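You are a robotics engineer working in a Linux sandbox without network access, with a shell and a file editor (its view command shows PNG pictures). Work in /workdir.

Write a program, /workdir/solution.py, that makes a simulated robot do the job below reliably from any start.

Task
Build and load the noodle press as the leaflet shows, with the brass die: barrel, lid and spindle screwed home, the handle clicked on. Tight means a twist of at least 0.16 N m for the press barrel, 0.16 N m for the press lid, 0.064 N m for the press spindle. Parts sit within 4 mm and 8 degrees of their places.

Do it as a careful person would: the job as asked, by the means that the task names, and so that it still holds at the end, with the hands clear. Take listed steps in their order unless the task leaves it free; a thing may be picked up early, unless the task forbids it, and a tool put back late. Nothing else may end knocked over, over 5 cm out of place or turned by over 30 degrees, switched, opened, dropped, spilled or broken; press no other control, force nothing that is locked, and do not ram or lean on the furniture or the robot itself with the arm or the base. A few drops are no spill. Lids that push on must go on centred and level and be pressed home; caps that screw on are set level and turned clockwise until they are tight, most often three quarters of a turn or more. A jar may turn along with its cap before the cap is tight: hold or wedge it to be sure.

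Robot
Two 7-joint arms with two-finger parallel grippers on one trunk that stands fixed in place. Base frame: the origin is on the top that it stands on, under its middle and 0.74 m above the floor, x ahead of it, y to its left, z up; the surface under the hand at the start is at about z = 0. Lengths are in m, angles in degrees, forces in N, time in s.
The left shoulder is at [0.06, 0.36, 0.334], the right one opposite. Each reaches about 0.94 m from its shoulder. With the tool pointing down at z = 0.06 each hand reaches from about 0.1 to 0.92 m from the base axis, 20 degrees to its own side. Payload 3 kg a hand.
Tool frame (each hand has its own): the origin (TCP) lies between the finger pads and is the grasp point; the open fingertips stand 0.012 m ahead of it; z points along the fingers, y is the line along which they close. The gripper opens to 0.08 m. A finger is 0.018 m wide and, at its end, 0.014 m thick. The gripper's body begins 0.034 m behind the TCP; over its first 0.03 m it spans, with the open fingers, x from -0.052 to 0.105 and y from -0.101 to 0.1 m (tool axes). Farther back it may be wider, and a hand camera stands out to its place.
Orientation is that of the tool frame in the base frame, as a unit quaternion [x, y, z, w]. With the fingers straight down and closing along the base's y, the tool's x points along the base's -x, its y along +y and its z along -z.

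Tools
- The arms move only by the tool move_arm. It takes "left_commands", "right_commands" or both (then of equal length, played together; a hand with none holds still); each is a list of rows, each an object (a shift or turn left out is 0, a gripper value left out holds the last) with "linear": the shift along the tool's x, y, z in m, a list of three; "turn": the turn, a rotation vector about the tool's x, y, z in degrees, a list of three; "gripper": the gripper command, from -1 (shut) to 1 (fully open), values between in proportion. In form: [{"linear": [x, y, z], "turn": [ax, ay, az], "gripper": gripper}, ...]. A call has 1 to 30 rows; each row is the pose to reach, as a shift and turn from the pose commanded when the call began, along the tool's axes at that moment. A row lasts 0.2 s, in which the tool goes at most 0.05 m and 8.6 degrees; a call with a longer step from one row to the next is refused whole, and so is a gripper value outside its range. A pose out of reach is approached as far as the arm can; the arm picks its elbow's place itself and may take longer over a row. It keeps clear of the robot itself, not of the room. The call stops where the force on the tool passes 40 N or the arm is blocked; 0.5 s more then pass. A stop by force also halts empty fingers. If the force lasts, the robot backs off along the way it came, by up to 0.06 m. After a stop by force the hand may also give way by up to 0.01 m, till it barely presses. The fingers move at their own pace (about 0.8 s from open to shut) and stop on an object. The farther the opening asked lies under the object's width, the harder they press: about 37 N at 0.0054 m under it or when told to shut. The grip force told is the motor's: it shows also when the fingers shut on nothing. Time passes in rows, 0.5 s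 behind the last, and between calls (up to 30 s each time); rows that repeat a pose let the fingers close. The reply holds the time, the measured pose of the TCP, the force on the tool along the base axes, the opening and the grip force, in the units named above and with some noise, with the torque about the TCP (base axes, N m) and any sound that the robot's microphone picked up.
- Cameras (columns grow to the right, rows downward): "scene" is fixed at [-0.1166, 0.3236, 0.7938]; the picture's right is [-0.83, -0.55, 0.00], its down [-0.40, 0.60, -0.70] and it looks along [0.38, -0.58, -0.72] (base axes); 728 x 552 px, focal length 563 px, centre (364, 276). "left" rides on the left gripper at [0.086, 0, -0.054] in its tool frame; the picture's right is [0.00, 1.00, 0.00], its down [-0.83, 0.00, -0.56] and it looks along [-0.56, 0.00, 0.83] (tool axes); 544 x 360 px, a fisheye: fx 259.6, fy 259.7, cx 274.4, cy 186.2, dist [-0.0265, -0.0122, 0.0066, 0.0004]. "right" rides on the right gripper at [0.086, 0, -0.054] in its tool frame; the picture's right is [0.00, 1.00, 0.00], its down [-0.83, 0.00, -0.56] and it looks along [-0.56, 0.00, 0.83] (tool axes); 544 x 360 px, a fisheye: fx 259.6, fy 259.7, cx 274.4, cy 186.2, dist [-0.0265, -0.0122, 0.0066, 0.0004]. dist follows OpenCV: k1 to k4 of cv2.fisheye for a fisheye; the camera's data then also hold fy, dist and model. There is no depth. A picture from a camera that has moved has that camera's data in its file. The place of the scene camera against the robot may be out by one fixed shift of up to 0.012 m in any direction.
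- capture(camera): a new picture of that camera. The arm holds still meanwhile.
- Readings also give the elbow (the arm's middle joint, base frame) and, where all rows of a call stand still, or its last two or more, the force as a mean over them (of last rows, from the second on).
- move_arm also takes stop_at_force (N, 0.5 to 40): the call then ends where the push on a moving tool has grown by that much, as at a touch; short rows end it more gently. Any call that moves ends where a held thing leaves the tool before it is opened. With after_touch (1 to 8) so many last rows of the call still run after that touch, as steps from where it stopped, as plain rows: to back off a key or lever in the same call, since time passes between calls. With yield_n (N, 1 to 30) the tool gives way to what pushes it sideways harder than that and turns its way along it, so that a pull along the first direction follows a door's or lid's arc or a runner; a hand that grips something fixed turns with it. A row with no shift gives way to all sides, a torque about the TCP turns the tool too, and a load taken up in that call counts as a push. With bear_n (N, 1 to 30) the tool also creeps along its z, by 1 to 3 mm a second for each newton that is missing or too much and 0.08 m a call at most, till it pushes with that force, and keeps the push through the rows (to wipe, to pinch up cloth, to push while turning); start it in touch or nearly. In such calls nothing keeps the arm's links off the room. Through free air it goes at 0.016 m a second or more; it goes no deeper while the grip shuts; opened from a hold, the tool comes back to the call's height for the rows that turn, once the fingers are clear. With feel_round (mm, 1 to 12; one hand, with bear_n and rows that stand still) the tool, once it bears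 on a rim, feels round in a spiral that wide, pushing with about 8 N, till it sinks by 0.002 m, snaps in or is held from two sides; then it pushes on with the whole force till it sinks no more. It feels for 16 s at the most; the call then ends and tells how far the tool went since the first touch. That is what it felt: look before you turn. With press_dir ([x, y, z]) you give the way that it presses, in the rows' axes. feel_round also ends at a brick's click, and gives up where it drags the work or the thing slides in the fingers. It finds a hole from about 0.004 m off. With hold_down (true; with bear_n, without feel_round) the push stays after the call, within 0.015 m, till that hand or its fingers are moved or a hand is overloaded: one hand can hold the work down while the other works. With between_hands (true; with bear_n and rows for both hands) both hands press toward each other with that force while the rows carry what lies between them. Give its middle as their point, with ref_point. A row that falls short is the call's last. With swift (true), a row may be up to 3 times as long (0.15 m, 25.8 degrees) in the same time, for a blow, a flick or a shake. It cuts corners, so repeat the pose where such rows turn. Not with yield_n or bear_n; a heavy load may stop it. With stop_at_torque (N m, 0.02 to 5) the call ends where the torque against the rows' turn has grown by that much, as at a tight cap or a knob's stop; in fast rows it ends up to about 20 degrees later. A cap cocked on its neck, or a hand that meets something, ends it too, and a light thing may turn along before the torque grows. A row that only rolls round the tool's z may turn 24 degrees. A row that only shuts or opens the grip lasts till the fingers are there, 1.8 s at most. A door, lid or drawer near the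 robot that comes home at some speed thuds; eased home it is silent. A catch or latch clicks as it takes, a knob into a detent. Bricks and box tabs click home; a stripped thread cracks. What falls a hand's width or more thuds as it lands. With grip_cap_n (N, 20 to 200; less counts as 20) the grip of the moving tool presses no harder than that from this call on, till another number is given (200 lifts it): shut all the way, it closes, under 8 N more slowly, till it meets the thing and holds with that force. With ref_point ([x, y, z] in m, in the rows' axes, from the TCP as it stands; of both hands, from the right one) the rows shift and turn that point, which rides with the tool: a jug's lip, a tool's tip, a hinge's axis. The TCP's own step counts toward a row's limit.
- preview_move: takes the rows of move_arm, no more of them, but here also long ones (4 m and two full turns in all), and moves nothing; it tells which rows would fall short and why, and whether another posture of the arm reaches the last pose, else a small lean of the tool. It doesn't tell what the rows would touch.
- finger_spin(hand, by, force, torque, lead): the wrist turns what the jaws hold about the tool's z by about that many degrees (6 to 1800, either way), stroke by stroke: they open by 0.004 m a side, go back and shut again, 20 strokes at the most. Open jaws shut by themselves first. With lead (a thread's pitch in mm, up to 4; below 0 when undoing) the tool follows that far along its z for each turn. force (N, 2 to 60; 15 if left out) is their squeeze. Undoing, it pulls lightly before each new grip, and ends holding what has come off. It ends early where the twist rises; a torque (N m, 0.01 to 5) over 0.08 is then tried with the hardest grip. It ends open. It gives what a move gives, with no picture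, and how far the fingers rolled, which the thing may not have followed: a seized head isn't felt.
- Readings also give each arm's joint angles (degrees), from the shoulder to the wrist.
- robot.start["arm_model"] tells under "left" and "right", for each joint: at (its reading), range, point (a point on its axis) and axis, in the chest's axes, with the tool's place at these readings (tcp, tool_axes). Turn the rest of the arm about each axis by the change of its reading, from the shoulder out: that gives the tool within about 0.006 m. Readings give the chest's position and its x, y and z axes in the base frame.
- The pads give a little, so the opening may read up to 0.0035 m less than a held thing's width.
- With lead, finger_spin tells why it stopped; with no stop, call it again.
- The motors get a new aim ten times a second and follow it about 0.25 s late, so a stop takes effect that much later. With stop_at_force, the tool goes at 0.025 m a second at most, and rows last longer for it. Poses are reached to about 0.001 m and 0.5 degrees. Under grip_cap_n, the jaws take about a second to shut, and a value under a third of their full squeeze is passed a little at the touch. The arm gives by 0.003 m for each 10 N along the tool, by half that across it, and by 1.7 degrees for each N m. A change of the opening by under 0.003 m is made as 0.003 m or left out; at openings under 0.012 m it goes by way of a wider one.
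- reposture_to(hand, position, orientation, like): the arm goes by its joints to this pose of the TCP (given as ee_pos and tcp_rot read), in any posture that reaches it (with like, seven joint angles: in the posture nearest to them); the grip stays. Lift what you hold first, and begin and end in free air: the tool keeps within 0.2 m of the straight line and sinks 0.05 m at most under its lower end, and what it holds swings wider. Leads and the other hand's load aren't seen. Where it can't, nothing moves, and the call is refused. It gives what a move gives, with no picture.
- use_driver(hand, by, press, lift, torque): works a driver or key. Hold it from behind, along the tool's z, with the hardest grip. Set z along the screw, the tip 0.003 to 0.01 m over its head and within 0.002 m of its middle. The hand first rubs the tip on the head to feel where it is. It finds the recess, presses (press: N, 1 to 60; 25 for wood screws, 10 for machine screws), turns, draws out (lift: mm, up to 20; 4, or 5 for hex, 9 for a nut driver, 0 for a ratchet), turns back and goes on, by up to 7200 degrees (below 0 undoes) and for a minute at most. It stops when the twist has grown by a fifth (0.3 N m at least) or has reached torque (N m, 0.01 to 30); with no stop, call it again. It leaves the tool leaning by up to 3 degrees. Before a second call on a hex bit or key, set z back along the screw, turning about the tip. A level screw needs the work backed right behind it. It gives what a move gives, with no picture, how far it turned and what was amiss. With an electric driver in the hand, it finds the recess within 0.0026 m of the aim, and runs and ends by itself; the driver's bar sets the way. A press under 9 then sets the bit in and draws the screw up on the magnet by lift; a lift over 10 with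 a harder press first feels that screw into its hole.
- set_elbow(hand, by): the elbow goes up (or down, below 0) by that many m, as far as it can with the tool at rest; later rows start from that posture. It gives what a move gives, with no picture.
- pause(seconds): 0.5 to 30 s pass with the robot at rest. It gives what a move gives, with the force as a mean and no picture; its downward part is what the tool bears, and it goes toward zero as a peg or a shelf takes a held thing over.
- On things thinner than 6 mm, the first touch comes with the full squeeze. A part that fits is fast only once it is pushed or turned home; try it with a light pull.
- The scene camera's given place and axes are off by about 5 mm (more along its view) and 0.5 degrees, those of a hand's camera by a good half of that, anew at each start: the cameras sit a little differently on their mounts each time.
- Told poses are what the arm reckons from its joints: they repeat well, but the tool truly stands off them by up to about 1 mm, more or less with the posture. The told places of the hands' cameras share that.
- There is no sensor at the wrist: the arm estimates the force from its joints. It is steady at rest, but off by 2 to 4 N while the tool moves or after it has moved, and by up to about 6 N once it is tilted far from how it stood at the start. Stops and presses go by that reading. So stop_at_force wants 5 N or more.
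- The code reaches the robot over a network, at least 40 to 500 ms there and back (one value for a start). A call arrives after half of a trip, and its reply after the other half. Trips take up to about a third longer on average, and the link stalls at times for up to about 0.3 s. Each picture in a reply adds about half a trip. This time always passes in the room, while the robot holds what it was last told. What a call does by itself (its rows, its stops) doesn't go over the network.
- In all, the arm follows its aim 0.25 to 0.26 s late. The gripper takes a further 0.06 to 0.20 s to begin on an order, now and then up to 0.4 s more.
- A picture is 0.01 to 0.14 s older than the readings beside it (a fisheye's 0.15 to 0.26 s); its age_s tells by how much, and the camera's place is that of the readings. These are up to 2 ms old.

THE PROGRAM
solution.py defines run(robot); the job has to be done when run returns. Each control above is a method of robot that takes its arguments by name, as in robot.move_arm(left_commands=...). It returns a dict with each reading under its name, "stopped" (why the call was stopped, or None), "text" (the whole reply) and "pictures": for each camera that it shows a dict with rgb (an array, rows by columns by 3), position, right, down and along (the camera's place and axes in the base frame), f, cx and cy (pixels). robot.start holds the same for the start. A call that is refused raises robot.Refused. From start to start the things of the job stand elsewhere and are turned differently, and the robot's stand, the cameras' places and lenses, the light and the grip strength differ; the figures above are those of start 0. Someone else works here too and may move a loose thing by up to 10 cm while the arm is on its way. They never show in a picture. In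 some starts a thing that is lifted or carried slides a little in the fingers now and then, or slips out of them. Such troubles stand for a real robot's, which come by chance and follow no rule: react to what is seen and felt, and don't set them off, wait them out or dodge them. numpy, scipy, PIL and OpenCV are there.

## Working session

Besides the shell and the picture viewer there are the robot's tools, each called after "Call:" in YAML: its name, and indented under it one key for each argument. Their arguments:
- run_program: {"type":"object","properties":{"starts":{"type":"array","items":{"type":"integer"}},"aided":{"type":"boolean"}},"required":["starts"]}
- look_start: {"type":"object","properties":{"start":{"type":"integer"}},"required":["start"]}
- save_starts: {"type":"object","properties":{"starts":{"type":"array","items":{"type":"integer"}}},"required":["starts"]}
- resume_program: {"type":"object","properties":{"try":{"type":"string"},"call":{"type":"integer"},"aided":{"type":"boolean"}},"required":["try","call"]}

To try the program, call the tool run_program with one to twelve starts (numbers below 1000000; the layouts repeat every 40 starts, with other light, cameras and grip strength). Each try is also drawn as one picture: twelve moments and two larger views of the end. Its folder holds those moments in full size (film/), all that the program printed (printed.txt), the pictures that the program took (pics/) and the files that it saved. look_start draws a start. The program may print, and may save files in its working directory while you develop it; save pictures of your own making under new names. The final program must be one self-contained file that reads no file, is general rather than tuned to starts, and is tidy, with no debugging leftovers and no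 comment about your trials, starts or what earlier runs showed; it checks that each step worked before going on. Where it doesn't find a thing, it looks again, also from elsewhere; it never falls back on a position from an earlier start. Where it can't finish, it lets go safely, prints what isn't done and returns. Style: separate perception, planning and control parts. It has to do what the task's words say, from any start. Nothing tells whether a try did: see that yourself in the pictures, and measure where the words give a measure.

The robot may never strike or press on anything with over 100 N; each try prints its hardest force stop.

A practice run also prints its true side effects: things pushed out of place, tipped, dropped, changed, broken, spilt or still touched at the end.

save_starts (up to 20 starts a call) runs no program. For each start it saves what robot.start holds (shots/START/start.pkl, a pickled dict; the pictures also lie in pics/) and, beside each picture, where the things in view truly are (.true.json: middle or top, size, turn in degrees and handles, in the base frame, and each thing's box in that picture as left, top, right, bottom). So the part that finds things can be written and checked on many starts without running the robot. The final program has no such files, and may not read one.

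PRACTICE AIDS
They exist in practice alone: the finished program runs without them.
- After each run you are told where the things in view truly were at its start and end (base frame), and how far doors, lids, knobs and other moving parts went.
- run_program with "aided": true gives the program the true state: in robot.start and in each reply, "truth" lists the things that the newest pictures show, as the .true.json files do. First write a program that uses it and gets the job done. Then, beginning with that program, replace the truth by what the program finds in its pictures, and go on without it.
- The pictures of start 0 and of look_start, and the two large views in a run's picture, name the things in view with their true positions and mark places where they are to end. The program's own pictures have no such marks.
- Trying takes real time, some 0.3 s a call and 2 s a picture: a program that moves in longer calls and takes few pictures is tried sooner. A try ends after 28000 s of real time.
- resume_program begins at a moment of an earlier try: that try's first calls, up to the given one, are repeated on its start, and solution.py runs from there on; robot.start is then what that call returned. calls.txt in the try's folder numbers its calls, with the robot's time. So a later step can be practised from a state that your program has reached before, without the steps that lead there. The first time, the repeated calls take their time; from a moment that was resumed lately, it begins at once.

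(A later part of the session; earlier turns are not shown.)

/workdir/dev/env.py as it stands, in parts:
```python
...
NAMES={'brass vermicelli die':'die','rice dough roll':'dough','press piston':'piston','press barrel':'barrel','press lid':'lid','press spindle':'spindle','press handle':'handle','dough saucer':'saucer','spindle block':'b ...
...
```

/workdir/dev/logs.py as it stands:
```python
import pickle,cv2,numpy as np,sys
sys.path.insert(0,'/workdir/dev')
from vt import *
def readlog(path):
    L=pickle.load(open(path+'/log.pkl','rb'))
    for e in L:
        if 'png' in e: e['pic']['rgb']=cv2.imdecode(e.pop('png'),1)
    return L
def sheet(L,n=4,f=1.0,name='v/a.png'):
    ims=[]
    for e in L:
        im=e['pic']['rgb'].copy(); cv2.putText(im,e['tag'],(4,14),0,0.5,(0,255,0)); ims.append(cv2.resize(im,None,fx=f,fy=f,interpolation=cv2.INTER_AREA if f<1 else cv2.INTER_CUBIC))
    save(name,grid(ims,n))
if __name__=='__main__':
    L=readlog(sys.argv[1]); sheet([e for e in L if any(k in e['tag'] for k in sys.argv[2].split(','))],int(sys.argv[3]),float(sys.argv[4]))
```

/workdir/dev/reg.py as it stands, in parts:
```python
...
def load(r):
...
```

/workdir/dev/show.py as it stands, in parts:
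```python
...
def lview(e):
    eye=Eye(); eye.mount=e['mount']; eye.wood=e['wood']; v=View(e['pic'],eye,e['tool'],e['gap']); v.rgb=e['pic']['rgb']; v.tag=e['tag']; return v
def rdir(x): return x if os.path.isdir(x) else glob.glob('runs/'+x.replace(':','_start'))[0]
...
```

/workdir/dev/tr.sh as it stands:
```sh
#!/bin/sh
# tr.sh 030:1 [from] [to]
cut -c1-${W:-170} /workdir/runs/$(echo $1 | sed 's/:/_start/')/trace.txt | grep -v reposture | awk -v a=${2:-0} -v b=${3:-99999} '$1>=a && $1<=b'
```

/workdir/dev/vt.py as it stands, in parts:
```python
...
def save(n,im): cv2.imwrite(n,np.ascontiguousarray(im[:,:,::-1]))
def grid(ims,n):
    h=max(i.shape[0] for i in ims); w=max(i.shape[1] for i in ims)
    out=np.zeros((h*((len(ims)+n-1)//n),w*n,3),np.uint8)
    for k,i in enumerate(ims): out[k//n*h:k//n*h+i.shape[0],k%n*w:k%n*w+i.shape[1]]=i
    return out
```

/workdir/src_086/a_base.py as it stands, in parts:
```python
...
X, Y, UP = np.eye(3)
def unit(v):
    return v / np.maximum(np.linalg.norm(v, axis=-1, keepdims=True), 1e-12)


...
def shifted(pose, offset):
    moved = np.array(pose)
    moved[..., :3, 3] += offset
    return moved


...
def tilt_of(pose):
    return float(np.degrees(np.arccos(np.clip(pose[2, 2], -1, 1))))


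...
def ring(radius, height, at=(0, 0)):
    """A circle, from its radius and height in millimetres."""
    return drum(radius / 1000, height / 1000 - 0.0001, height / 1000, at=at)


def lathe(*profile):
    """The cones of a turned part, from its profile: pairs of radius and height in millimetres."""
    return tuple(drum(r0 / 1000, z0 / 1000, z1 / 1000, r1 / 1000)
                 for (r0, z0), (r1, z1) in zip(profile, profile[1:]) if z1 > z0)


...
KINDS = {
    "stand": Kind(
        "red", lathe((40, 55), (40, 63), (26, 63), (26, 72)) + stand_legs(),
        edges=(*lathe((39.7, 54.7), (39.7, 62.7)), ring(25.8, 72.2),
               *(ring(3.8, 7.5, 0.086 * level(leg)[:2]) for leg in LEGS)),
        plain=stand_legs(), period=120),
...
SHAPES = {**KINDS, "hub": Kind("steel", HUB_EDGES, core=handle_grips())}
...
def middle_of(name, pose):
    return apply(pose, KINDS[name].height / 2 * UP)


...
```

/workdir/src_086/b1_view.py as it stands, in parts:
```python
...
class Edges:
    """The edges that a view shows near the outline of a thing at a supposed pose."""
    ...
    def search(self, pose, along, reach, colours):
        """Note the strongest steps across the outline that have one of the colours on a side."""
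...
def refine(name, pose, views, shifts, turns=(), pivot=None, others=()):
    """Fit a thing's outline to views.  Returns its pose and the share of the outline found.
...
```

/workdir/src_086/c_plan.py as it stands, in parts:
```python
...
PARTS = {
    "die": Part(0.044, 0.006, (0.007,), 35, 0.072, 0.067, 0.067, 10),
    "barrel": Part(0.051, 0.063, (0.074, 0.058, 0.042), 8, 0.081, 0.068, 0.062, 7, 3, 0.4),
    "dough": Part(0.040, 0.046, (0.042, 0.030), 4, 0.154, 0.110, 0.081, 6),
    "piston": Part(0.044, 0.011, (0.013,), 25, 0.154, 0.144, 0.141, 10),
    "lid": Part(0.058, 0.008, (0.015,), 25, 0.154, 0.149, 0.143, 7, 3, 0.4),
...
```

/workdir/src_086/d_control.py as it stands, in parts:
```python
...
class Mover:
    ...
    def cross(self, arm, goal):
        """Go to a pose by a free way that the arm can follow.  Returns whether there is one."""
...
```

```bash
cd /workdir && grep -h -B2 -A1 "^ *[0-9.]*   round" runs/0[5-8]*/trace.txt | cut -c1-260 | head -70; grep -h "feel True" runs/07[56]*/trace.txt | grep "part z 0.1[45]" | awk '{print $(NF-3)}' | sort | uniq -c | tr '\n' ' '
```

```text
 501.9   feel True to 0.1642 at [308.8, -62.7, 175.5] part z 0.1540 [1.1, 0.2, -0.6]
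 507.0    move_arm stopped in row 1 (left hand): it sank and bears again, or is held from two sides; the commanded pose is now the measured one  
 507.0   round [0.6, 0.5, -3.8] [309.4, -62.2, 171.7] part z 0.1502 [1.7, 0.7, -0.9]
 539.4    finger_spin   310.0
--
 575.7   feel True to 0.1673 at [260.6, 190.5, 175.7] part z 0.1524 [-1.2, -0.2, 0.9]
 578.6    move_arm stopped in row 1 (right hand): it sank and bears again, or is held from two sides; the commanded pose is now the measured one  
 578.6   round [-0.4, -0.7, -9.1] [260.2, 189.8, 166.6] part z 0.1433 [-0.5, -0.9, 1.7]
 581.8  on_press 40 0.75/0.89 moved [-0.0, -0.0, 0.1] 0.0 deg err [0.7, -0.3, -0.1] tilt 0/0 gap 0.0563 
--
 170.2   feel True to 0.0792 at [310.7, -10.5, 89.0] part z 0.0708 [0.3, -1.3, 0.3]
 178.8    move_arm stopped in row 1 (left hand): it sank and bears again, or is held from two sides; the commanded pose is now the measured one  
 178.8   round [-0.9, -0.6, -2.0] [309.8, -11.1, 87.0] part z 0.0688 [-0.8, 0.5, 0.6]
 194.6   feel True to 0.0900 at [310.9, -10.4, 96.6]  [0.9, -1.0, -0.2]
 203.5    move_arm stopped in row 1 (left hand): the force on the tool passed its limit at 40 N (the readings are from after the stop); the commanded pose is now the measured one  
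 203.5   round [8.8, 3.0, -3.4] [319.7, -7.4, 93.2]  [2.9, -1.9, 2.4]
 206.4  on_press 21 0.66/0.98 moved [0.0, -0.0, -1.3] 0.0 deg err [0.9, -0.6, 1.3] tilt 0/0 gap 0.0561 
--
 444.7   feel True to 0.1669 at [311.1, -10.4, 175.3] part z 0.1524 [0.1, -0.6, 0.6]
 448.2    move_arm stopped in row 1 (left hand): it sank and bears again, or is held from two sides; the commanded pose is now the measured one  
 448.2   round [-1.3, 0.5, -8.6] [309.8, -9.9, 166.7] part z 0.1438 [1.8, -1.2, 1.9]
 451.2  on_press 34 0.68/0.89 moved [-0.0, -0.0, -0.2] 0.0 deg err [0.9, -0.6, 0.2] tilt 0/0 gap 0.0557 
--
 791.1   feel True to 0.2646 at [310.9, -10.1, 281.0] part z 0.2644 [-3.4, 1.0, 1.8]
 794.0    move_arm stopped in row 1 (right hand): it sank and bears again, or is held from two sides; the commanded pose is now the measured one  
 794.0   round [-0.2, 0.1, -10.5] [310.7, -10.0, 270.5] part z 0.2539 [-1.8, 0.3, 3.5]
 814.2    move_arm stopped in row 15 (right hand): the force on the tool changed by as much as snap 
--
 164.9   feel True to 0.0794 at [312.1, -110.3, 89.6] part z 0.0718 [-1.6, 1.6, 1.7]
 172.5    move_arm stopped in row 1 (left hand): it sank and bears again, or is held from two sides; the commanded pose is now the measured one  
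 172.5   round [-2.3, 0.4, -4.7] [309.8, -109.9, 84.9] part z 0.0671 [0.7, 2.2, 1.3]
 188.7   feel True to 0.0900 at [311.8, -111.0, 93.2]  [0.3, 0.8, 2.2]
--
 433.7   feel True to 0.1669 at [311.0, -111.4, 176.4] part z 0.1535 [-1.4, 0.1, 2.6]
 437.1    move_arm stopped in row 1 (left hand): it sank and bears again, or is held from two sides; the commanded pose is now the measured one  
 437.1   round [-2.1, -0.4, -9.8] [308.9, -111.8, 166.6] part z 0.1437 [0.3, 0.5, 1.7]
 439.9  on_press 34 0.73/0.89 moved [-0.0, 0.0, -0.2] 0.0 deg err [1.6, -0.8, 0.2] tilt 0/0 gap 0.0564 
--
 465.0   feel True to 0.1629 at [311.8, -111.1, 174.2] part z 0.1543 [0.9, 0.9, 1.9]
 472.5    move_arm stopped in row 1 (left hand): it sank and bears again, or is held from two sides; the commanded pose is now the measured one  
 472.5   round [-2.3, -0.4, -4.7] [309.5, -111.5, 169.5] part z 0.1496 [-0.1, 2.5, 1.7]
 505.9    finger_spin   310.0
--
 453.5   feel True to 0.1671 at [310.8, 141.7, 175.2] part z 0.1521 [-0.4, -0.5, 2.4]
 456.1    move_arm stopped in row 1 (right hand): it sank and bears again, or is held from two sides; the commanded pose is now the measured one  
 456.1   round [-0.6, -1.2, -8.4] [310.2, 140.5, 166.8] part z 0.1437 [-0.5, 0.6, 1.9]
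 459.4  on_press 37 0.70/0.90 moved [-0.0, -0.0, 0.7] 0.0 deg err [0.5, 2.0, -0.7] tilt 0/0 gap 0.0556 
--
 504.3   feel True to 0.1632 at [309.6, 139.6, 172.7] part z 0.1525 [1.3, 1.4, 1.6]
 509.1    move_arm stopped in row 1 (right hand): it sank and bears again, or is held from two sides; the commanded pose is now the measured one  
 509.1   round [0.6, -0.6, -3.2] [310.2, 139.0, 169.5] part z 0.1493 [0.0, 1.4, -0.1]
 544.0    finger_spin   310.0
--
 875.1   feel True to 0.2641 at [309.0, 139.8, 282.2] part z 0.2661 [1.6, -1.0, 1.2]
 878.6    move_arm stopped in row 1 (left hand): it sank and bears again, or is held from two sides; the commanded pose is now the measured one  
 878.6   round [1.1, -2.0, -12.1] [310.1, 137.8, 270.1] part z 0.2540 [0.6, -0.1, 3.1]
 898.0    move_arm stopped in row 16 (left hand): the force on the tool changed by as much as  snap 
--
 508.4   feel True to 0.1652 at [310.2, -109.5, 175.5] part z 0.1533 [-1.1, 1.8, 0.4]
 513.5    move_arm stopped in row 1 (left hand): it sank and bears again, or is held from two sides; the commanded pose is now the measured one  
 513.5   round [0.3, 0.7, -3.9] [310.5, -108.8, 171.6] part z 0.1494 [0.0, 1.5, 0.2]
 546.7    finger_spin   310.0
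--
 249.0   feel True to 0.1040 at [309.1, -158.9, 118.4] part z 0.0764 [-0.3, -0.2, 4.2]
 255.7    move_arm stopped in row 1 (left hand): it sank and bears again, or is held from two sides; the commanded pose is now the measured one  
 255.7   round [1.2, -1.0, -4.7] [310.3, -159.9, 113.7] part z 0.0717 [2.1, -0.7, 0.9]
 266.5  leaning 25 0.58 0.4 deg err [-1.4, 0.7, -0.7] tilt 0/0
--
 485.1   feel True to 0.1697 at [310.8, 138.5, 179.8] part z 0.1548 [-0.8, 0.1, -0.1]
 491.7    move_arm stopped in row 1 (left hand): it sank and bears again, or is held from two sides; the commanded pose is now the measured one  
      1 0.1453       1 0.1490       2 0.1491       2 0.1492       2 0.1493       4 0.1494       1 0.1498       2 0.1499       2 0.1513       1 0.1515       1 0.1519       1 0.1521       2 0.1522       2 0.1529       1 0.1534       1 0.1537       1 0.1540       1 0.1542       2 0.1543       1 0.1546       1 0.1557 
```

```bash
cd /workdir && cat dev/crop.py; sed -n 130,278p src/b1_view.py
```

```text
from show import *
L=readlog(rdir(sys.argv[1])); ims=[]; name=sys.argv[2]; half=float(sys.argv[4]) if len(sys.argv)>4 else 0.06
for i in map(int,sys.argv[3].split(',')):
    v=lview(L[i]); t=[t for t in L[i]['truth'] if name in t['name']][0]
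    c=v.project(np.array([t['centre']]))[0].round().astype(int); rgb=v.rgb
    h=int(half*v.focal[0]/np.linalg.norm(v.camera[:3,3]-t['centre']))
    p=cv2.copyMakeBorder(rgb,300,300,300,300,cv2.BORDER_CONSTANT)
    im=cv2.resize(p[c[1]+300-h:c[1]+300+h,c[0]+300-h:c[0]+300+h],(260,260),interpolation=cv2.INTER_CUBIC)
    im=np.clip(im*1.4,0,255).astype(np.uint8)
    cv2.putText(im,'%d tilt %s'%(i,t['tilt']),(5,15),0,.5,(0,255,0)); ims.append(im)
save('v/a.png',grid(ims,4))
                foot, head = start + cone.start_radius * spoke, end + cone.end_radius * spoke
                points.append(foot + shares * (head - foot))
                tangents.append(np.tile(unit(head - foot), (len(shares), 1)))
    return np.vstack(points), np.vstack(tangents)


def in_sight(points, viewpoint, cones, hollow=None):
    """Which points no cone hides from the viewpoint; a hollow is cut out of the cones."""
    reach = np.array([0.3, 1, 2, 3.5, 5, 7, 10, 14, 19, 25, 32, 40, 50, 62, 70, 76, 92]) / 1000
    rays = points[:, None] + reach[:, None] * unit(viewpoint - points)[:, None]
    room = np.min([cone.clearance(rays) for cone in cones], axis=0)
    if hollow:
        room = np.maximum(room, -hollow.clearance(rays))
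    return room.min(axis=1) > -0.0002


class Edges:
    """The edges that a view shows near the outline of a thing at a supposed pose."""

    def __init__(self, view, name, pose, reach, others=(), by_colour=True):
        self.view, kind = view, SHAPES[name]
        viewpoint = apply(np.linalg.inv(pose), view.camera[:3, 3])
        points, tangents = outline(kind.edges or kind.solids, viewpoint)
        pixels = view.project(apply(pose, points))
        along = unit(view.project(apply(pose, points + 1e-4 * tangents)) - pixels)
        seen = in_sight(points, viewpoint, (kind.edges or kind.solids) + kind.core, kind.hollow)
        if others:
            seen &= in_sight(apply(pose, points), view.camera[:3, 3], others)
        seen &= view.visible(apply(pose, points), pixels[:, None])[:, 0] > 0.99
        self.points, self.pixels, along = points[seen], pixels[seen], along[seen]
        self.normals = along[:, ::-1] * (1, -1)
        self.offsets = self.weights = np.zeros((0, 5))
        if seen.any():
            self.search(pose, along, reach, kind.colours if by_colour else ())

    def search(self, pose, along, reach, colours):
        """Note the strongest steps across the outline that have one of the colours on a side."""
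        steps = np.arange(-np.ceil(reach) - 3, np.ceil(reach) + 3.1, 0.5)
        lines = self.pixels[:, None] + steps[:, None] * self.normals[:, None]
        strips = lines + np.array([-1.5, 0, 1.5])[:, None, None, None] * along[:, None]
        tone = sample(self.view.tone, strips).mean(axis=0)
        tint = sample(self.view.tint, strips).mean(axis=0)
        own = np.max([likeness(tint, each) for each in colours] or [np.ones(tint.shape[:-1])], 0)
        free = self.view.visible(apply(pose, self.points), lines)
        slope = np.linalg.norm(tone[:, 4:] - tone[:, :-4], axis=-1)
        before, peak, after = slope[:, 2:-4], slope[:, 3:-3], slope[:, 4:-2]
        weights = peak ** 2 / (peak ** 2 + 0.09 ** 2) * ((peak > before) & (peak >= after))
        weights *= (0.15 + 0.85 * np.maximum(own[:, 10:], own[:, :-10])) * free[:, 5:-5]
        bend = np.minimum(before - 2 * peak + after, -1e-9)
        offsets = steps[5:-5] + 0.25 * (before - after) / bend
        best = np.argsort(-weights, axis=1)[:, :5]
        self.offsets = np.take_along_axis(offsets, best, 1)
        self.weights = np.take_along_axis(weights, best, 1)

    def shifts(self, pose, mount=None):
        """How far each outline point moves across the outline if the thing is at `pose`."""
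        camera = None if mount is None else self.view.told @ mount
        return np.sum((self.view.project(apply(pose, self.points), camera) - self.pixels)
                      * self.normals, axis=1)


def bell(misses, width):
    return np.exp(-0.5 * (misses / width) ** 2)


def align(edges, shifts_at, values, reluctance=None):
    """The unknowns, each about -1 to 1, that lay the outlines onto the edges.

    With a `reluctance` to go far, all their combinations are tried first; then the nearest edges
    pull.  Returns the unknowns and the share of the outline that lies on an edge.
    """
    offsets = np.vstack([each.offsets for each in edges])
    weights = np.vstack([each.weights for each in edges])
    count, blur = len(values), 2.0
    if len(offsets) < 12:
        return values, 0.0
    slopes = 100 * np.stack([shifts_at(values + 0.01 * way) - shifts_at(values)
                             for way in np.eye(count)], axis=1)
    if reluctance:
        ticks = np.linspace(-1, 1, int(min(3000 ** (1 / count), 25)) | 1)
        combos = np.stack(np.meshgrid(*[ticks] * count), -1).reshape(-1, count)
        blur = max(1.0, 0.6 * (ticks[1] - ticks[0]) * np.median(np.linalg.norm(slopes, axis=1)))
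        bins = np.arange(-40, 41) * blur / 2
        pull = np.max(weights[..., None] * bell(offsets[..., None] - bins, blur), axis=1)
        index = np.clip(np.rint(combos @ slopes.T * 2 / blur).astype(int) + 40, 0, 80)
        scores = pull[np.arange(len(pull)), index].mean(axis=1)
        values = combos[np.argmax(scores * (1 - reluctance * np.linalg.norm(combos, axis=1)))]
    rows = np.arange(len(offsets))
    for width in np.geomspace(blur, 0.8, 7):
        misses = offsets - shifts_at(values)[:, None]
        pulls = weights * bell(misses, width)
        best = np.argmax(pulls, axis=1)
        weighted = slopes.T * pulls[rows, best]
        values = values + np.linalg.solve(weighted @ slopes + 4 * np.eye(count),
                                          weighted @ misses[rows, best] - 4 * values)
    misses = offsets - shifts_at(values)[:, None]
    return values, float(np.max(weights * bell(misses, 1.2), axis=1).mean())


def refine(name, pose, views, shifts, turns=(), pivot=None, others=()):
    """Fit a thing's outline to views.  Returns its pose and the share of the outline found.

    It may move by up to each of the vectors `shifts`, and turn about `pivot` by up to each of
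    the rotation vectors `turns`.
    """
    shifts, turns = np.reshape(shifts, (-1, 3)), np.reshape(turns, (-1, 3))
    pivot = pose[:3, 3] if pivot is None else pivot
    sweep = np.linalg.norm(shifts) + 0.001 * np.linalg.norm(turns)
    support = 0.0
    for scale in (1.0, 0.3):
        def placed(values, start=pose):
            shift, rotation = np.split(scale * values, [len(shifts)])
            return frame(pivot + shift @ shifts, turn(rotation @ turns, 1)) @ frame(-pivot) @ start

        reaches = [scale * sweep * view.focal[0] / distance(view.camera, pose) for view in views]
        edges = [Edges(view, name, pose, 2 + min(reach, 30), others)
                 for view, reach in zip(views, reaches)]
        values, support = align(
            edges, lambda values: np.concatenate([each.shifts(placed(values)) for each in edges]),
            np.zeros(len(shifts) + len(turns)), reluctance=0.03)
        pose = placed(values)
    return pose, support


def calibrate(stand, views):
    """Find the cameras' true mountings from their views of the stand.

    Returns the stand's pose, and the share of its outline that was found.
    """
    eyes = list(dict.fromkeys(view.eye for view in views))

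    def unknowns(values):
        mounts = {eye: frame(0.004 * own[:3], turn(own[3:], 0.6))
                  for eye, own in zip(eyes, values[3:].reshape(-1, 6))}
        return mounts, shifted(stand, (*0.01 * values[:2], 0)) @ frame(axes=turn(UP, 2 * values[2]))

    def shifts_at(values):
        mounts, pose = unknowns(values)
        return np.concatenate([each.shifts(pose, mounts[each.view.eye]) for each in edges])

    poses = [refine("stand", stand, [view], 0.008 * view.camera[:3, :3].T)[0] for view in views]
    edges = [Edges(view, "stand", pose, 3) for view, pose in zip(views, poses)]
    values = least_squares(lambda values: np.append(shifts_at(values), 2 * values),
                           np.zeros(3 + 6 * len(eyes)), loss="soft_l1").x
    values, support = align(edges, shifts_at, values)
    mounts, pose = unknowns(values)
    for eye in eyes:
        eye.mount = mounts[eye]
    return pose, support
```

```bash
cd /workdir && cat dev/show.py | head -40; python3 - <<'E'
import pickle
L=pickle.load(open('/workdir/runs/087_start207/log.pkl','rb'))
for i in (2,3): print([t for t in L[i]['truth'] if 'lid' in t['name']])
E
```

```text
"""show.py run idx,idx,.. [cols] [scale] [crop]  : logged pictures"""
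from env import *
def lview(e):
    eye=Eye(); eye.mount=e['mount']; eye.wood=e['wood']; v=View(e['pic'],eye,e['tool'],e['gap']); v.rgb=e['pic']['rgb']; v.tag=e['tag']; return v
def rdir(x): return x if os.path.isdir(x) else glob.glob('runs/'+x.replace(':','_start'))[0]
if __name__=='__main__':
    L=readlog(rdir(sys.argv[1])); f=float(sys.argv[4]) if len(sys.argv)>4 else 1; ims=[]
    for i in map(int,sys.argv[2].split(',')):
        im=L[i]['pic']['rgb'].copy()
        if len(sys.argv)>5: x0,x1,y0,y1=map(int,sys.argv[5].split(',')); im=im[y0:y1,x0:x1]
        im=cv2.resize(im,None,fx=f,fy=f,interpolation=cv2.INTER_CUBIC); cv2.putText(im,'%d %s'%(i,L[i]['tag']),(4,14),0,0.5,(0,255,0)); ims.append(im)
    save('v/a.png',grid(ims,int(sys.argv[3]) if len(sys.argv)>3 else 3))
[{'name': 'press lid', 'centre': [0.308, -0.348, 0.03], 'size': [0.058, 0.058, 0.037], 'yaw': -45.0, 'tilt': 90, 'foot_top_z': [-0.007, 0.066]}]
[{'name': 'press lid', 'centre': [0.309, -0.348, 0.029], 'size': [0.058, 0.058, 0.037], 'yaw': -44.0, 'tilt': 90, 'foot_top_z': [-0.007, 0.066]}]
```

```bash
cd /workdir && cat > dev/o1.py <<'E'
from show import *
L=readlog(rdir('087:207')); e=L[3]; v=lview(e); pose=e['things']['lid']
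fit,sup=refine('lid',pose,[v],[0.005*unit(np.cross(v.tool[:3,1],UP))])
ims=[]
for P in (pose,fit):
    im=cv2.resize(np.clip(v.rgb*1.8,0,255).astype(np.uint8),None,fx=3,fy=3,interpolation=cv2.INTER_CUBIC)
    E_=Edges(v,'lid',P,3)
    for p in E_.pixels: cv2.circle(im,tuple(((p+.5)*3-.5).round().astype(int)),1,(0,255,0),-1)
    ims.append(im[570:1080,480:1170])
save('v/a.png',np.hstack(ims))
for sh in ([0.005*X,0.005*Y],[0.005*X,0.005*Y,0.002*UP]):
    f,s=refine('lid',pose,[v],sh); print(np.round(1000*(f-pose)[:3,3],1),s)
E
python3 dev/o1.py
```

```text
[-0.6 -5.4  0. ] 0.4192567520712078
[1.5 1.1 2.1] 0.35864045656078525
```

View /workdir/v/a.png

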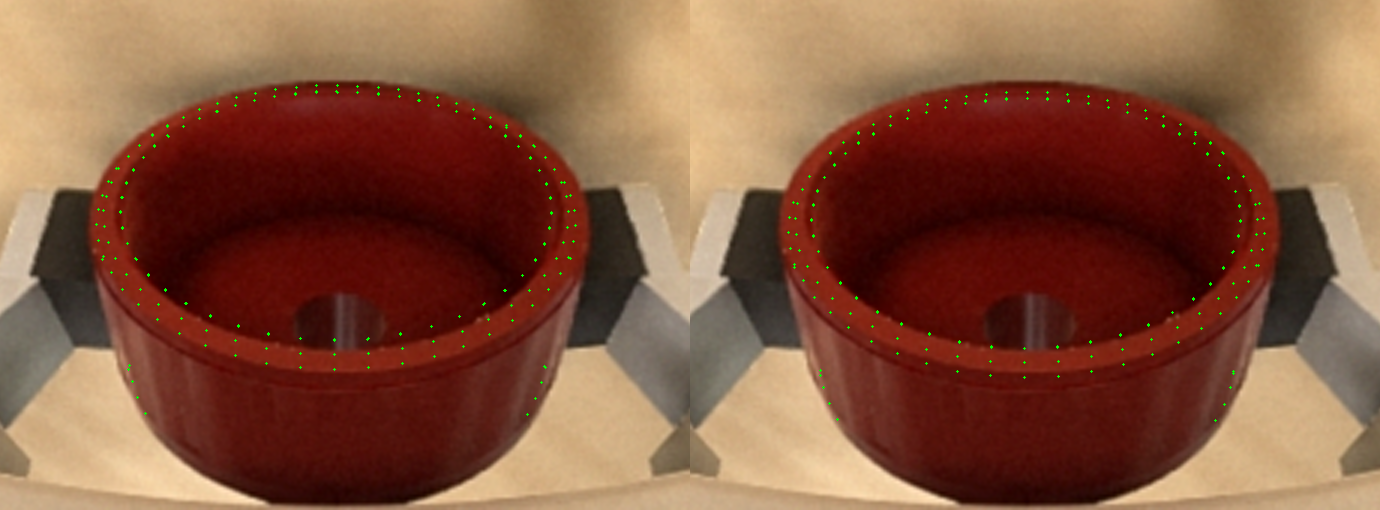

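```bash
cd /workdir && cat dev/env.py | head -30; cat > dev/o2.py <<'E'
from show import *
import itertools
cases=[]
for r in sorted(glob.glob('runs/0[6-8]*_start*')):
    if not os.path.exists(r+'/trace.txt'): continue
    tx=open(r+'/trace.txt').read()
    lying=any('lid' in l and 'tilt 90/90' in l for l in tx.split('\n'))
    if not lying and not r.startswith('runs/076'): continue
    L=readlog(r)
    for i,e in enumerate(L):
        if e['tag'] in('close_on lid','confirm lid') and e['truth']:
            t=[t for t in e['truth'] if 'lid' in t['name']]
            if t and abs(t[0]['tilt']-tilt_of(e['things']['lid']))<5 and np.linalg.norm(middle_of('lid',e['things']['lid'])-t[0]['centre'])<.012 and (t[0]['tilt']>45 or r.startswith('runs/076')): cases.append((r,i,e,t[0]))
pickle.dump(cases,open('/tmp/lid.pkl','wb')); print(len(cases),[(c[0][5:],c[1],c[3]['tilt']) for c in cases if c[3]['tilt']>45])
E
python3 dev/o2.py
```

```text
import sys,glob,time,pickle,os
sys.path.insert(0,'/workdir/dev')
from logs import readlog,save,grid
exec(''.join(open(f).read() for f in sorted(glob.glob('/workdir/src/*.py'))))
np.set_printoptions(precision=4,suppress=True,linewidth=170)
RUNS=sorted(glob.glob('runs/026_*')+glob.glob('runs/027_*'))
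NAMES={'brass vermicelli die':'die','rice dough roll':'dough','press piston':'piston','press barrel':'barrel','press lid':'lid','press spindle':'spindle','press handle':'handle','dough saucer':'saucer','spindle block':'block','steel ribbon die':'ribbon','leaflet':'leaflet'}
HT=dict(die=.014,dough=.06,piston=.024,barrel=.092,lid=.037,spindle=.1,handle=.023,saucer=.014,block=.03,ribbon=.014,leaflet=.265)
def true_pose(n,t):
    R=turn(UP,t['yaw'])@turn(Y,t['tilt']) if t['tilt']>45 else turn(UP,t['yaw'])
    return frame(np.array(t['centre'])-R[:,2]*HT[n]/2,R)
def truth(es):
    T={}
    for e in es:
        for t in e['truth']:
            if t['name'] in NAMES: T[NAMES[t['name']]]=true_pose(NAMES[t['name']],t)
    if 'ribbon' in T: T['stand']=frame((T['ribbon'][0,3]+.05,T['ribbon'][1,3]-.24,0))
    return T
def mkview(e,eyes):
    v=View(e['pic'],eyes[e['arm']],e['tool'],e['gap']); v.rgb=e['pic']['rgb']; v.tag=e['tag']; return v
def set_wood(eyes,L):
    for a,eye in eyes.items():
        vs=[mkview(e,eyes) for e in L if e['tag']=='survey' and e['arm']==a]
        G=box_points(np.linspace(.15,.5,30),np.linspace(-.6,.5,80),(0,))
        eye.wood=np.median(np.vstack([sample(v.chroma,v.project(G))[sample(v.free,v.project(G))>.99] for v in vs]),0)
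def overlay(v,items,f=3,box=None,pad=25,size=None):
    im=cv2.resize(v.rgb,None,fx=f,fy=f,interpolation=cv2.INTER_CUBIC); allp=[]
    im=np.clip(im*(110/max(np.median(v.rgb),60)),0,255).astype(np.uint8)
    cs,_=cv2.findContours(cv2.resize(v.free,None,fx=f,fy=f).round().astype(np.uint8),cv2.RETR_LIST,cv2.CHAIN_APPROX_NONE); cv2.drawContours(im,cs,-1,(255,0,255),1)
    for j,(n,pose) in enumerate(items):
30 [('075_start69', 47, 180), ('075_start69', 48, 180), ('075_start69', 52, 90), ('075_start69', 53, 90), ('087_start207', 2, 90), ('087_start207', 3, 90)]
```

```bash
cd /workdir && cat > dev/o3.py <<'E'
from show import *
import env, itertools
cases=pickle.load(open('/tmp/lid.pkl','rb')); V=[]
for r,i,e,t in cases:
    p=e['things']['lid']; p=shifted(p,(*(np.array(t['centre'])-middle_of('lid',p))[:2],0)); V.append((lview(e),p,t['tilt'],e['tag']))
def test(edges,lab):
    SHAPES['lid']=replace(KINDS['lid'],edges=edges); out=[]
    for v,p,tilt,tag in V:
        f,s=refine('lid',p,[v],[.004*X,.004*Y]); out.append((tilt>45,tag[1]=='l',s,1000*np.linalg.norm((f-p)[:3,3])))
    o=np.array(out); up=o[:,0]==0
    print(lab,'upright hover %.2f/%.1f close %.2f/%.1f'%(*o[up&(o[:,1]==0),2:].mean(0),*o[up&(o[:,1]==1),2:].mean(0)),' others',' '.join('%.2f/%.1f'%tuple(x) for x in o[~up,2:]))
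test(KINDS['lid'].edges,'old')
for rl,h,ri in [(30,3,25.7),(30.5,3,25.7),(30,2,25.7),(29.6,3,25.5),(30,3,25.2),(30,3,26)]:
    test((*lathe((rl,0),(rl,h),(29,h),(29,25.5),(27,27.5),(12,27.5),(12,37)),ring(5.9,37),ring(ri,0.1)),str((rl,h,ri)))
E
python3 dev/o3.py
```

```text
old upright hover 0.65/1.5 close 0.56/1.5  others 0.58/0.9 0.55/1.7 0.55/4.6 0.44/3.3 0.56/2.0 0.36/3.8
(30, 3, 25.7) upright hover 0.57/1.5 close 0.48/1.9  others 0.66/1.0 0.62/1.7 0.49/4.3 0.43/3.5 0.55/2.4 0.43/3.2
(30.5, 3, 25.7) upright hover 0.56/1.5 close 0.47/1.8  others 0.56/1.2 0.61/2.7 0.48/4.5 0.42/3.7 0.52/2.4 0.39/3.3
(30, 2, 25.7) upright hover 0.58/1.5 close 0.48/1.7  others 0.68/1.0 0.66/1.7 0.52/4.5 0.42/3.5 0.54/2.5 0.44/3.3
(29.6, 3, 25.5) upright hover 0.57/1.5 close 0.48/1.7  others 0.71/0.8 0.72/1.6 0.51/4.2 0.42/3.5 0.55/2.5 0.41/3.2
(30, 3, 25.2) upright hover 0.57/1.5 close 0.48/1.9  others 0.60/0.5 0.66/1.8 0.49/4.3 0.43/3.5 0.51/2.5 0.43/3.0
(30, 3, 26) upright hover 0.57/1.5 close 0.48/1.9  others 0.68/1.3 0.58/1.6 0.49/4.3 0.43/3.5 0.56/2.4 0.43/3.2
```

```bash
cd /workdir && python3 - <<'E'
s=open('dev/o3.py').read()
s=s[:s.index("for rl,h,ri in")]+'''
for rl,ri in [(29,25.5),(29.3,25.5),(29.6,25.5),(29.9,25.6)]:
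    test((*lathe((rl,0),(29,25.5),(27,27.5),(12,27.5),(12,37)),ring(5.9,37),ring(ri,0.1)),str((rl,ri)))
'''
open('dev/o3.py','w').write(s)
E
python3 dev/o3.py
```

```text
old upright hover 0.65/1.5 close 0.56/1.5  others 0.58/0.9 0.55/1.7 0.55/4.6 0.44/3.3 0.56/2.0 0.36/3.8
(29, 25.5) upright hover 0.65/1.5 close 0.57/1.5  others 0.66/0.7 0.61/2.4 0.57/4.3 0.43/3.5 0.56/2.6 0.40/4.7
(29.3, 25.5) upright hover 0.65/1.5 close 0.57/1.6  others 0.70/0.7 0.65/1.6 0.56/4.2 0.43/3.7 0.56/2.5 0.35/3.7
(29.6, 25.5) upright hover 0.65/1.5 close 0.56/1.7  others 0.70/0.8 0.70/1.6 0.55/4.1 0.42/3.7 0.56/2.4 0.37/3.2
(29.9, 25.6) upright hover 0.65/1.5 close 0.56/1.8  others 0.66/0.8 0.64/1.6 0.52/4.0 0.43/3.8 0.57/2.4 0.39/3.2
```

```bash
cd /workdir && W=170 dev/tr.sh 075:69 | awk '/FIT lid/,/FIT spindle/' | head -30; cat > dev/o4.py <<'E'
from show import *
cases=[c for c in pickle.load(open('/tmp/lid.pkl','rb')) if c[3]['tilt']==90]; ims=[]
for r,i,e,t in cases:
    v=lview(e); p=e['things']['lid']; p=shifted(p,(*(np.array(t['centre'])-middle_of('lid',p))[:2],0))
    im=cv2.resize(np.clip(v.rgb*1.6,0,255).astype(np.uint8),None,fx=3,fy=3,interpolation=cv2.INTER_CUBIC); E_=Edges(v,'lid',p,3)
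    for q in E_.pixels: cv2.circle(im,tuple(((q+.5)*3-.5).round().astype(int)),1,(0,255,0),-1)
    c=(E_.pixels.mean(0)*3).astype(int); im=cv2.copyMakeBorder(im,400,400,400,400,0); ims.append(im[c[1]+170:c[1]+670,c[0]+100:c[0]+700])
    f,s=refine('lid',p,[v],[.005*X,.005*Y,.003*UP]); print(t,np.round(1000*(np.linalg.inv(p)@f)[:3,3],1),s)
save('v/a.png',grid(ims,2))
E
python3 dev/o4.py
```

```text
 585.1 FIT lid
 585.1  plan lid left press lean 10->10 open 0.065 cost 5.8 cpu 1.2
 591.5  see 43 lid 0.53 True err [1.6, -2.2, -0.5] tilt 0/0
 602.3  gripped 44 0.39/1.00 moved [-1.3, 0.0, -0.2] 0.0 deg err [-1.0, -2.3, -0.5] tilt 0/0 gap 0.0582 
 608.0    move_arm stopped in row 7 (left hand): the held thing left the tool; the commanded p  
 612.0 TROUBLE the lid slipped out of the fingers
 612.0 RECOVER lid [0.257, -0.228, 0.168]
 635.6  see 46 spindle 0.51 True err [1.8, -1.1, 0.0] tilt 0/0 yaw -6/-95.0
 635.6  see 46 lid 0.43 True err [1.7, -1.6, -0.5] tilt 180/180
 635.6  plan lid right table [0.413, -0.313, 0.031] tilt 94 lean 45->41 open 0.076 cost 4.4 cpu 6.1
 665.6  see 47 lid 0.45 True err [-0.3, 0.9, -0.5] tilt 180/180
 679.9  gripped 48 0.51/1.00 moved [-0.0, 0.0, -0.0] 0.0 deg err [0.2, 1.0, -0.5] tilt 180/180 gap 0.0582 
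 691.5  slide 49 0.61 [0.9, -0.0, 0.7] 1.9 deg err [0.7, 0.6, -0.4] tilt 96/94 (before err [0.6, 0.7, 1.3] tilt 94/94)
 697.7   feel True to 0.0304 at [403.9, -302.1, 31.1] part z 0.0316 [-0.6, -2.3, 2.7]
 714.8  see 51 lid 0.63 True err [1.5, -1.0, 0.0] tilt 90/90
 714.8  plan lid left press lean 0->90 open 0.076 cost 1.8 cpu 0.6
 739.0  see 52 lid 0.42 True err [2.5, -3.9, 0.0] tilt 90/90
 751.9  gripped 53 0.42/1.00 moved [1.3, 0.0, 0.0] 0.0 deg err [3.0, -1.7, 0.0] tilt 90/90 gap 0.0576 
 765.2  slide 54 0.53 [-0.1, -0.0, -0.2] 0.4 deg err [1.3, 0.1, -4.0] tilt 1/1 (before err [1.3, 0.1, -3.9] tilt 0/1)
 774.8   feel True to 0.1576 at [261.6, -159.8, 159.9] part z 0.1453 [1.5, 0.3, 1.6]
 814.1    finger_spin   310.0
 815.7    elbow [9.0, 31.0, 62.0, 123.0, -38.0, 48.0, -155.0] -> [28.0, 20.0, 41.0, 125.0, -20.0, 42.0, -167.0]
 815.7   spin left False [260.6, -159.7, 166.5]
 843.4    finger_spin   310.0
 844.9    elbow [28.0, 20.0, 41.0, 125.0, -21.0, 41.0, -117.0] -> [40.0, 18.0, 29.0, 126.0, -14.0, 40.0, -122.0]
 844.9   spin left False [260.6, -159.1, 162.8]
 869.6    finger_spin the twist at the wrist rose to the torque asked for  93.0
 870.7    elbow [45.0, 17.0, 24.0, 125.0, -12.0, 40.0, -59.0] -> [45.0, 17.0, 24.0, 125.0, -12.0, 40.0, -59.0]
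 870.7   spin left True [260.7, -159.3, 162.0]
 873.8  on_press 55 0.68/0.83 moved [0.0, -0.0, -0.7] 0.0 deg err [1.4, -1.0, 0.2] tilt 0/0 gap 0.0739 
{'name': 'press lid', 'centre': [0.401, -0.3, 0.029], 'size': [0.058, 0.058, 0.037], 'yaw': 46.0, 'tilt': 90, 'foot_top_z': [0.0, 0.058]} [-1.1 -2.  -2.6] 0.6112552445735011
{'name': 'press lid', 'centre': [0.4, -0.301, 0.029], 'size': [0.058, 0.058, 0.037], 'yaw': 44.0, 'tilt': 90, 'foot_top_z': [0.0, 0.058]} [-0.2 -2.  -1.5] 0.556601357252469
{'name': 'press lid', 'centre': [0.308, -0.348, 0.03], 'size': [0.058, 0.058, 0.037], 'yaw': -45.0, 'tilt': 90, 'foot_top_z': [-0.007, 0.066]} [-0.5  2.2  0.7] 0.5957032745737044
{'name': 'press lid', 'centre': [0.309, -0.348, 0.029], 'size': [0.058, 0.058, 0.037], 'yaw': -44.0, 'tilt': 90, 'foot_top_z': [-0.007, 0.066]} [1.3 2.5 4.9] 0.3799312720627201
```

View /workdir/v/a.png

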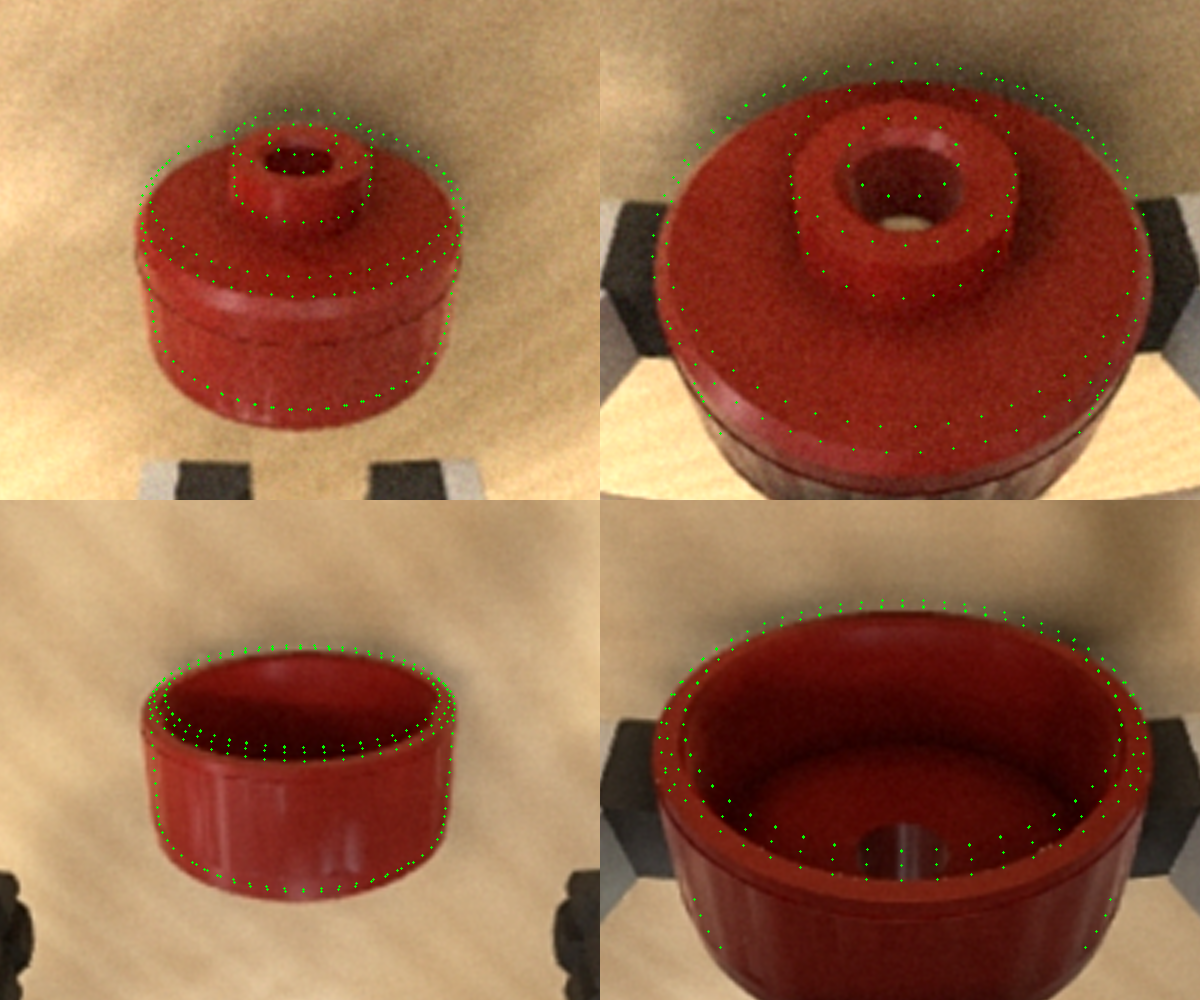

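```bash
cd /workdir && python3 - <<'E'
import glob,re,numpy as np,pickle
M=[];S=[]
for f in sorted(glob.glob('runs/07[456]*/trace.txt')+glob.glob('runs/06*/trace.txt')):
    for l in open(f):
        if l[6:].startswith('  press'):
            v=[eval(x) for x in re.findall(r'\[.*?\]',l)]; M.append(v[1]+v[2]); S.append(v[0]); break
M=np.array(M); print(len(M),M.mean(0).round(2),M.std(0).round(2),np.corrcoef(M[:,:3].T,M[:,3:].T)[:3,3:].diagonal().round(2))
import collections
E=collections.defaultdict(list)
for f in sorted(glob.glob('runs/07[456]*/trace.txt')):
    name=None
    for l in open(f):
        if ' FIT ' in l: name=l.split()[-1]
        m=re.search(r' slide \d+ .*? err (\[.*?\]) tilt (\d+)',l)
        if m and int(m.group(2))<10: E[name].append(eval(m.group(1)))
for k,v in E.items(): v=np.array(v); print(k,len(v),v.mean(0).round(1),v.std(0).round(1),np.abs(v).max(0))
E
```

```text
38 [ 0.13  1.31 -2.12  0.21  0.84 -1.02] [1.65 1.85 2.99 1.92 1.44 3.95] [-0.06  0.32  0.09]
die 26 [-0.3 -0.  -0.2] [0.7 1.4 0.4] [1.7 2.3 1.1]
barrel 27 [ 0.2 -0.   0.1] [0.5 0.9 1.7] [1.3 3.7 3.7]
dough 26 [-0.2 -0.1 -0. ] [0.5 0.9 0.4] [1.2 1.8 0.9]
piston 26 [ 0.1 -0.3  0.2] [0.6 0.8 0.4] [1.3 2.4 1. ]
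lid 25 [ 0.2 -0.2 -0.3] [0.8 1.3 0.9] [2.5 3.  4. ]
spindle 29 [-0.2 -0.4  0.2] [1.6 0.7 0.5] [3.3 1.7 1.2]
handle 25 [-0.1  0.5 -0.1] [1.  0.8 0.4] [4.5 1.7 1.1]
```

```bash
cd /workdir && cat > dev/o5.py <<'E'
from show import *
import collections
R=collections.defaultdict(list)
for r in sorted(glob.glob('runs/07[56]_start*')):
    L=readlog(r)
    for i,e in enumerate(L):
        tag,n=e['tag'].split(' ')
        if tag not in('confirm','close_on','at_home') or not e['truth'] or n not in e['things']: continue
        t=[t for t in e['truth'] if NAMES.get(t['name'])==n]
        if not t: continue
        t=t[0]; p=e['things'][n]
        if abs(t['tilt']-tilt_of(p))>4 or np.linalg.norm(middle_of(n,p)-t['centre'])>.008 or (tag=='at_home' and n in('die','dough')): continue
        if tag=='at_home': p=shifted(p,(0,0,PARTS[n].home-p[2,3]))
        p=shifted(p,(*(np.array(t['centre'])-middle_of(n,p))[:2],0)); v=lview(e)
        f,s=refine(n,p,[v],[.004*X,.004*Y,.004*UP])
        if s<.3: continue
        ax=unit(np.cross(v.tool[:3,1],v.tool[:3,2])*(1,1,0)); d=1000*(f-p)[:3,3]
        g,s=refine(n,p,[v],[.004*X,.004*Y]); d2=1000*(g-p)[:3,3]
        R[n,tag].append((d@ax,d@v.tool[:3,1],d[2],d2@ax,d2@v.tool[:3,1]))
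for k in sorted(R): a=np.array(R[k]); print(k,len(a),'3dof x,y,z | 2dof x,y',np.median(a,0).round(1),a.std(0).round(1))
E
python3 dev/o5.py
```

```text
('barrel', 'at_home') 24 3dof x,y,z | 2dof x,y [-1.1 -0.2 -1.3 -0.4 -0.2] [1.  1.  0.8 1.  1. ]
('barrel', 'close_on') 27 3dof x,y,z | 2dof x,y [-1.2  0.9  0.8 -1.5  0.7] [1.  1.2 0.7 1.2 1.1]
('barrel', 'confirm') 40 3dof x,y,z | 2dof x,y [-0.4  0.7  0.4 -1.   0.6] [1.4 1.  0.9 1.3 1. ]
('die', 'close_on') 24 3dof x,y,z | 2dof x,y [-0.9 -0.1  0.6 -1.6 -0. ] [0.8 1.1 0.3 0.9 1.1]
('die', 'confirm') 28 3dof x,y,z | 2dof x,y [-1.  -0.4 -0.  -1.  -0.4] [0.9 1.2 0.7 0.8 1.2]
('dough', 'close_on') 25 3dof x,y,z | 2dof x,y [-3.8  0.1 -1.9 -1.9 -0. ] [1.2 1.3 1.1 1.6 1.4]
('dough', 'confirm') 26 3dof x,y,z | 2dof x,y [-0.8  0.3 -0.6 -0.4  0.3] [1.2 1.2 0.9 1.  1.2]
('handle', 'at_home') 24 3dof x,y,z | 2dof x,y [-0.3  0.6  0.5 -0.5  0.6] [0.9 1.  0.4 0.9 1. ]
('handle', 'close_on') 26 3dof x,y,z | 2dof x,y [-0.3  0.6  1.  -2.   0.6] [1.  1.1 0.3 1.2 1.1]
('handle', 'confirm') 28 3dof x,y,z | 2dof x,y [-0.5  0.1  0.4 -0.6  0.1] [0.9 1.  0.4 0.9 1. ]
('lid', 'at_home') 24 3dof x,y,z | 2dof x,y [ 0.4  0.4  1.1 -0.3  0.3] [1.  0.9 0.3 0.9 0.9]
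('lid', 'close_on') 27 3dof x,y,z | 2dof x,y [-0.   0.3  1.  -0.9  0.4] [1.4 1.1 0.5 1.3 1. ]
('lid', 'confirm') 27 3dof x,y,z | 2dof x,y [ 0.3  0.2  1.3 -0.9  0.2] [1.4 1.1 0.7 1.4 1.1]
('piston', 'at_home') 24 3dof x,y,z | 2dof x,y [ 0.8 -0.6  0.6 -0.2 -0.6] [1.3 1.  1.3 0.9 1. ]
('piston', 'close_on') 25 3dof x,y,z | 2dof x,y [-0.6 -0.1  0.5 -1.  -0.3] [0.8 1.  0.3 0.8 1. ]
('piston', 'confirm') 25 3dof x,y,z | 2dof x,y [-0.7 -0.7 -0.  -0.8 -0.7] [0.7 1.2 0.3 0.7 1.2]
('spindle', 'close_on') 23 3dof x,y,z | 2dof x,y [ 0.1  0.1  0.8 -1.4  0.1] [1.2 1.2 0.4 1.1 1.2]
('spindle', 'confirm') 29 3dof x,y,z | 2dof x,y [-1.2  0.3 -1.  -0.5  0.3] [1.1 1.1 0.7 1.  1.1]
```

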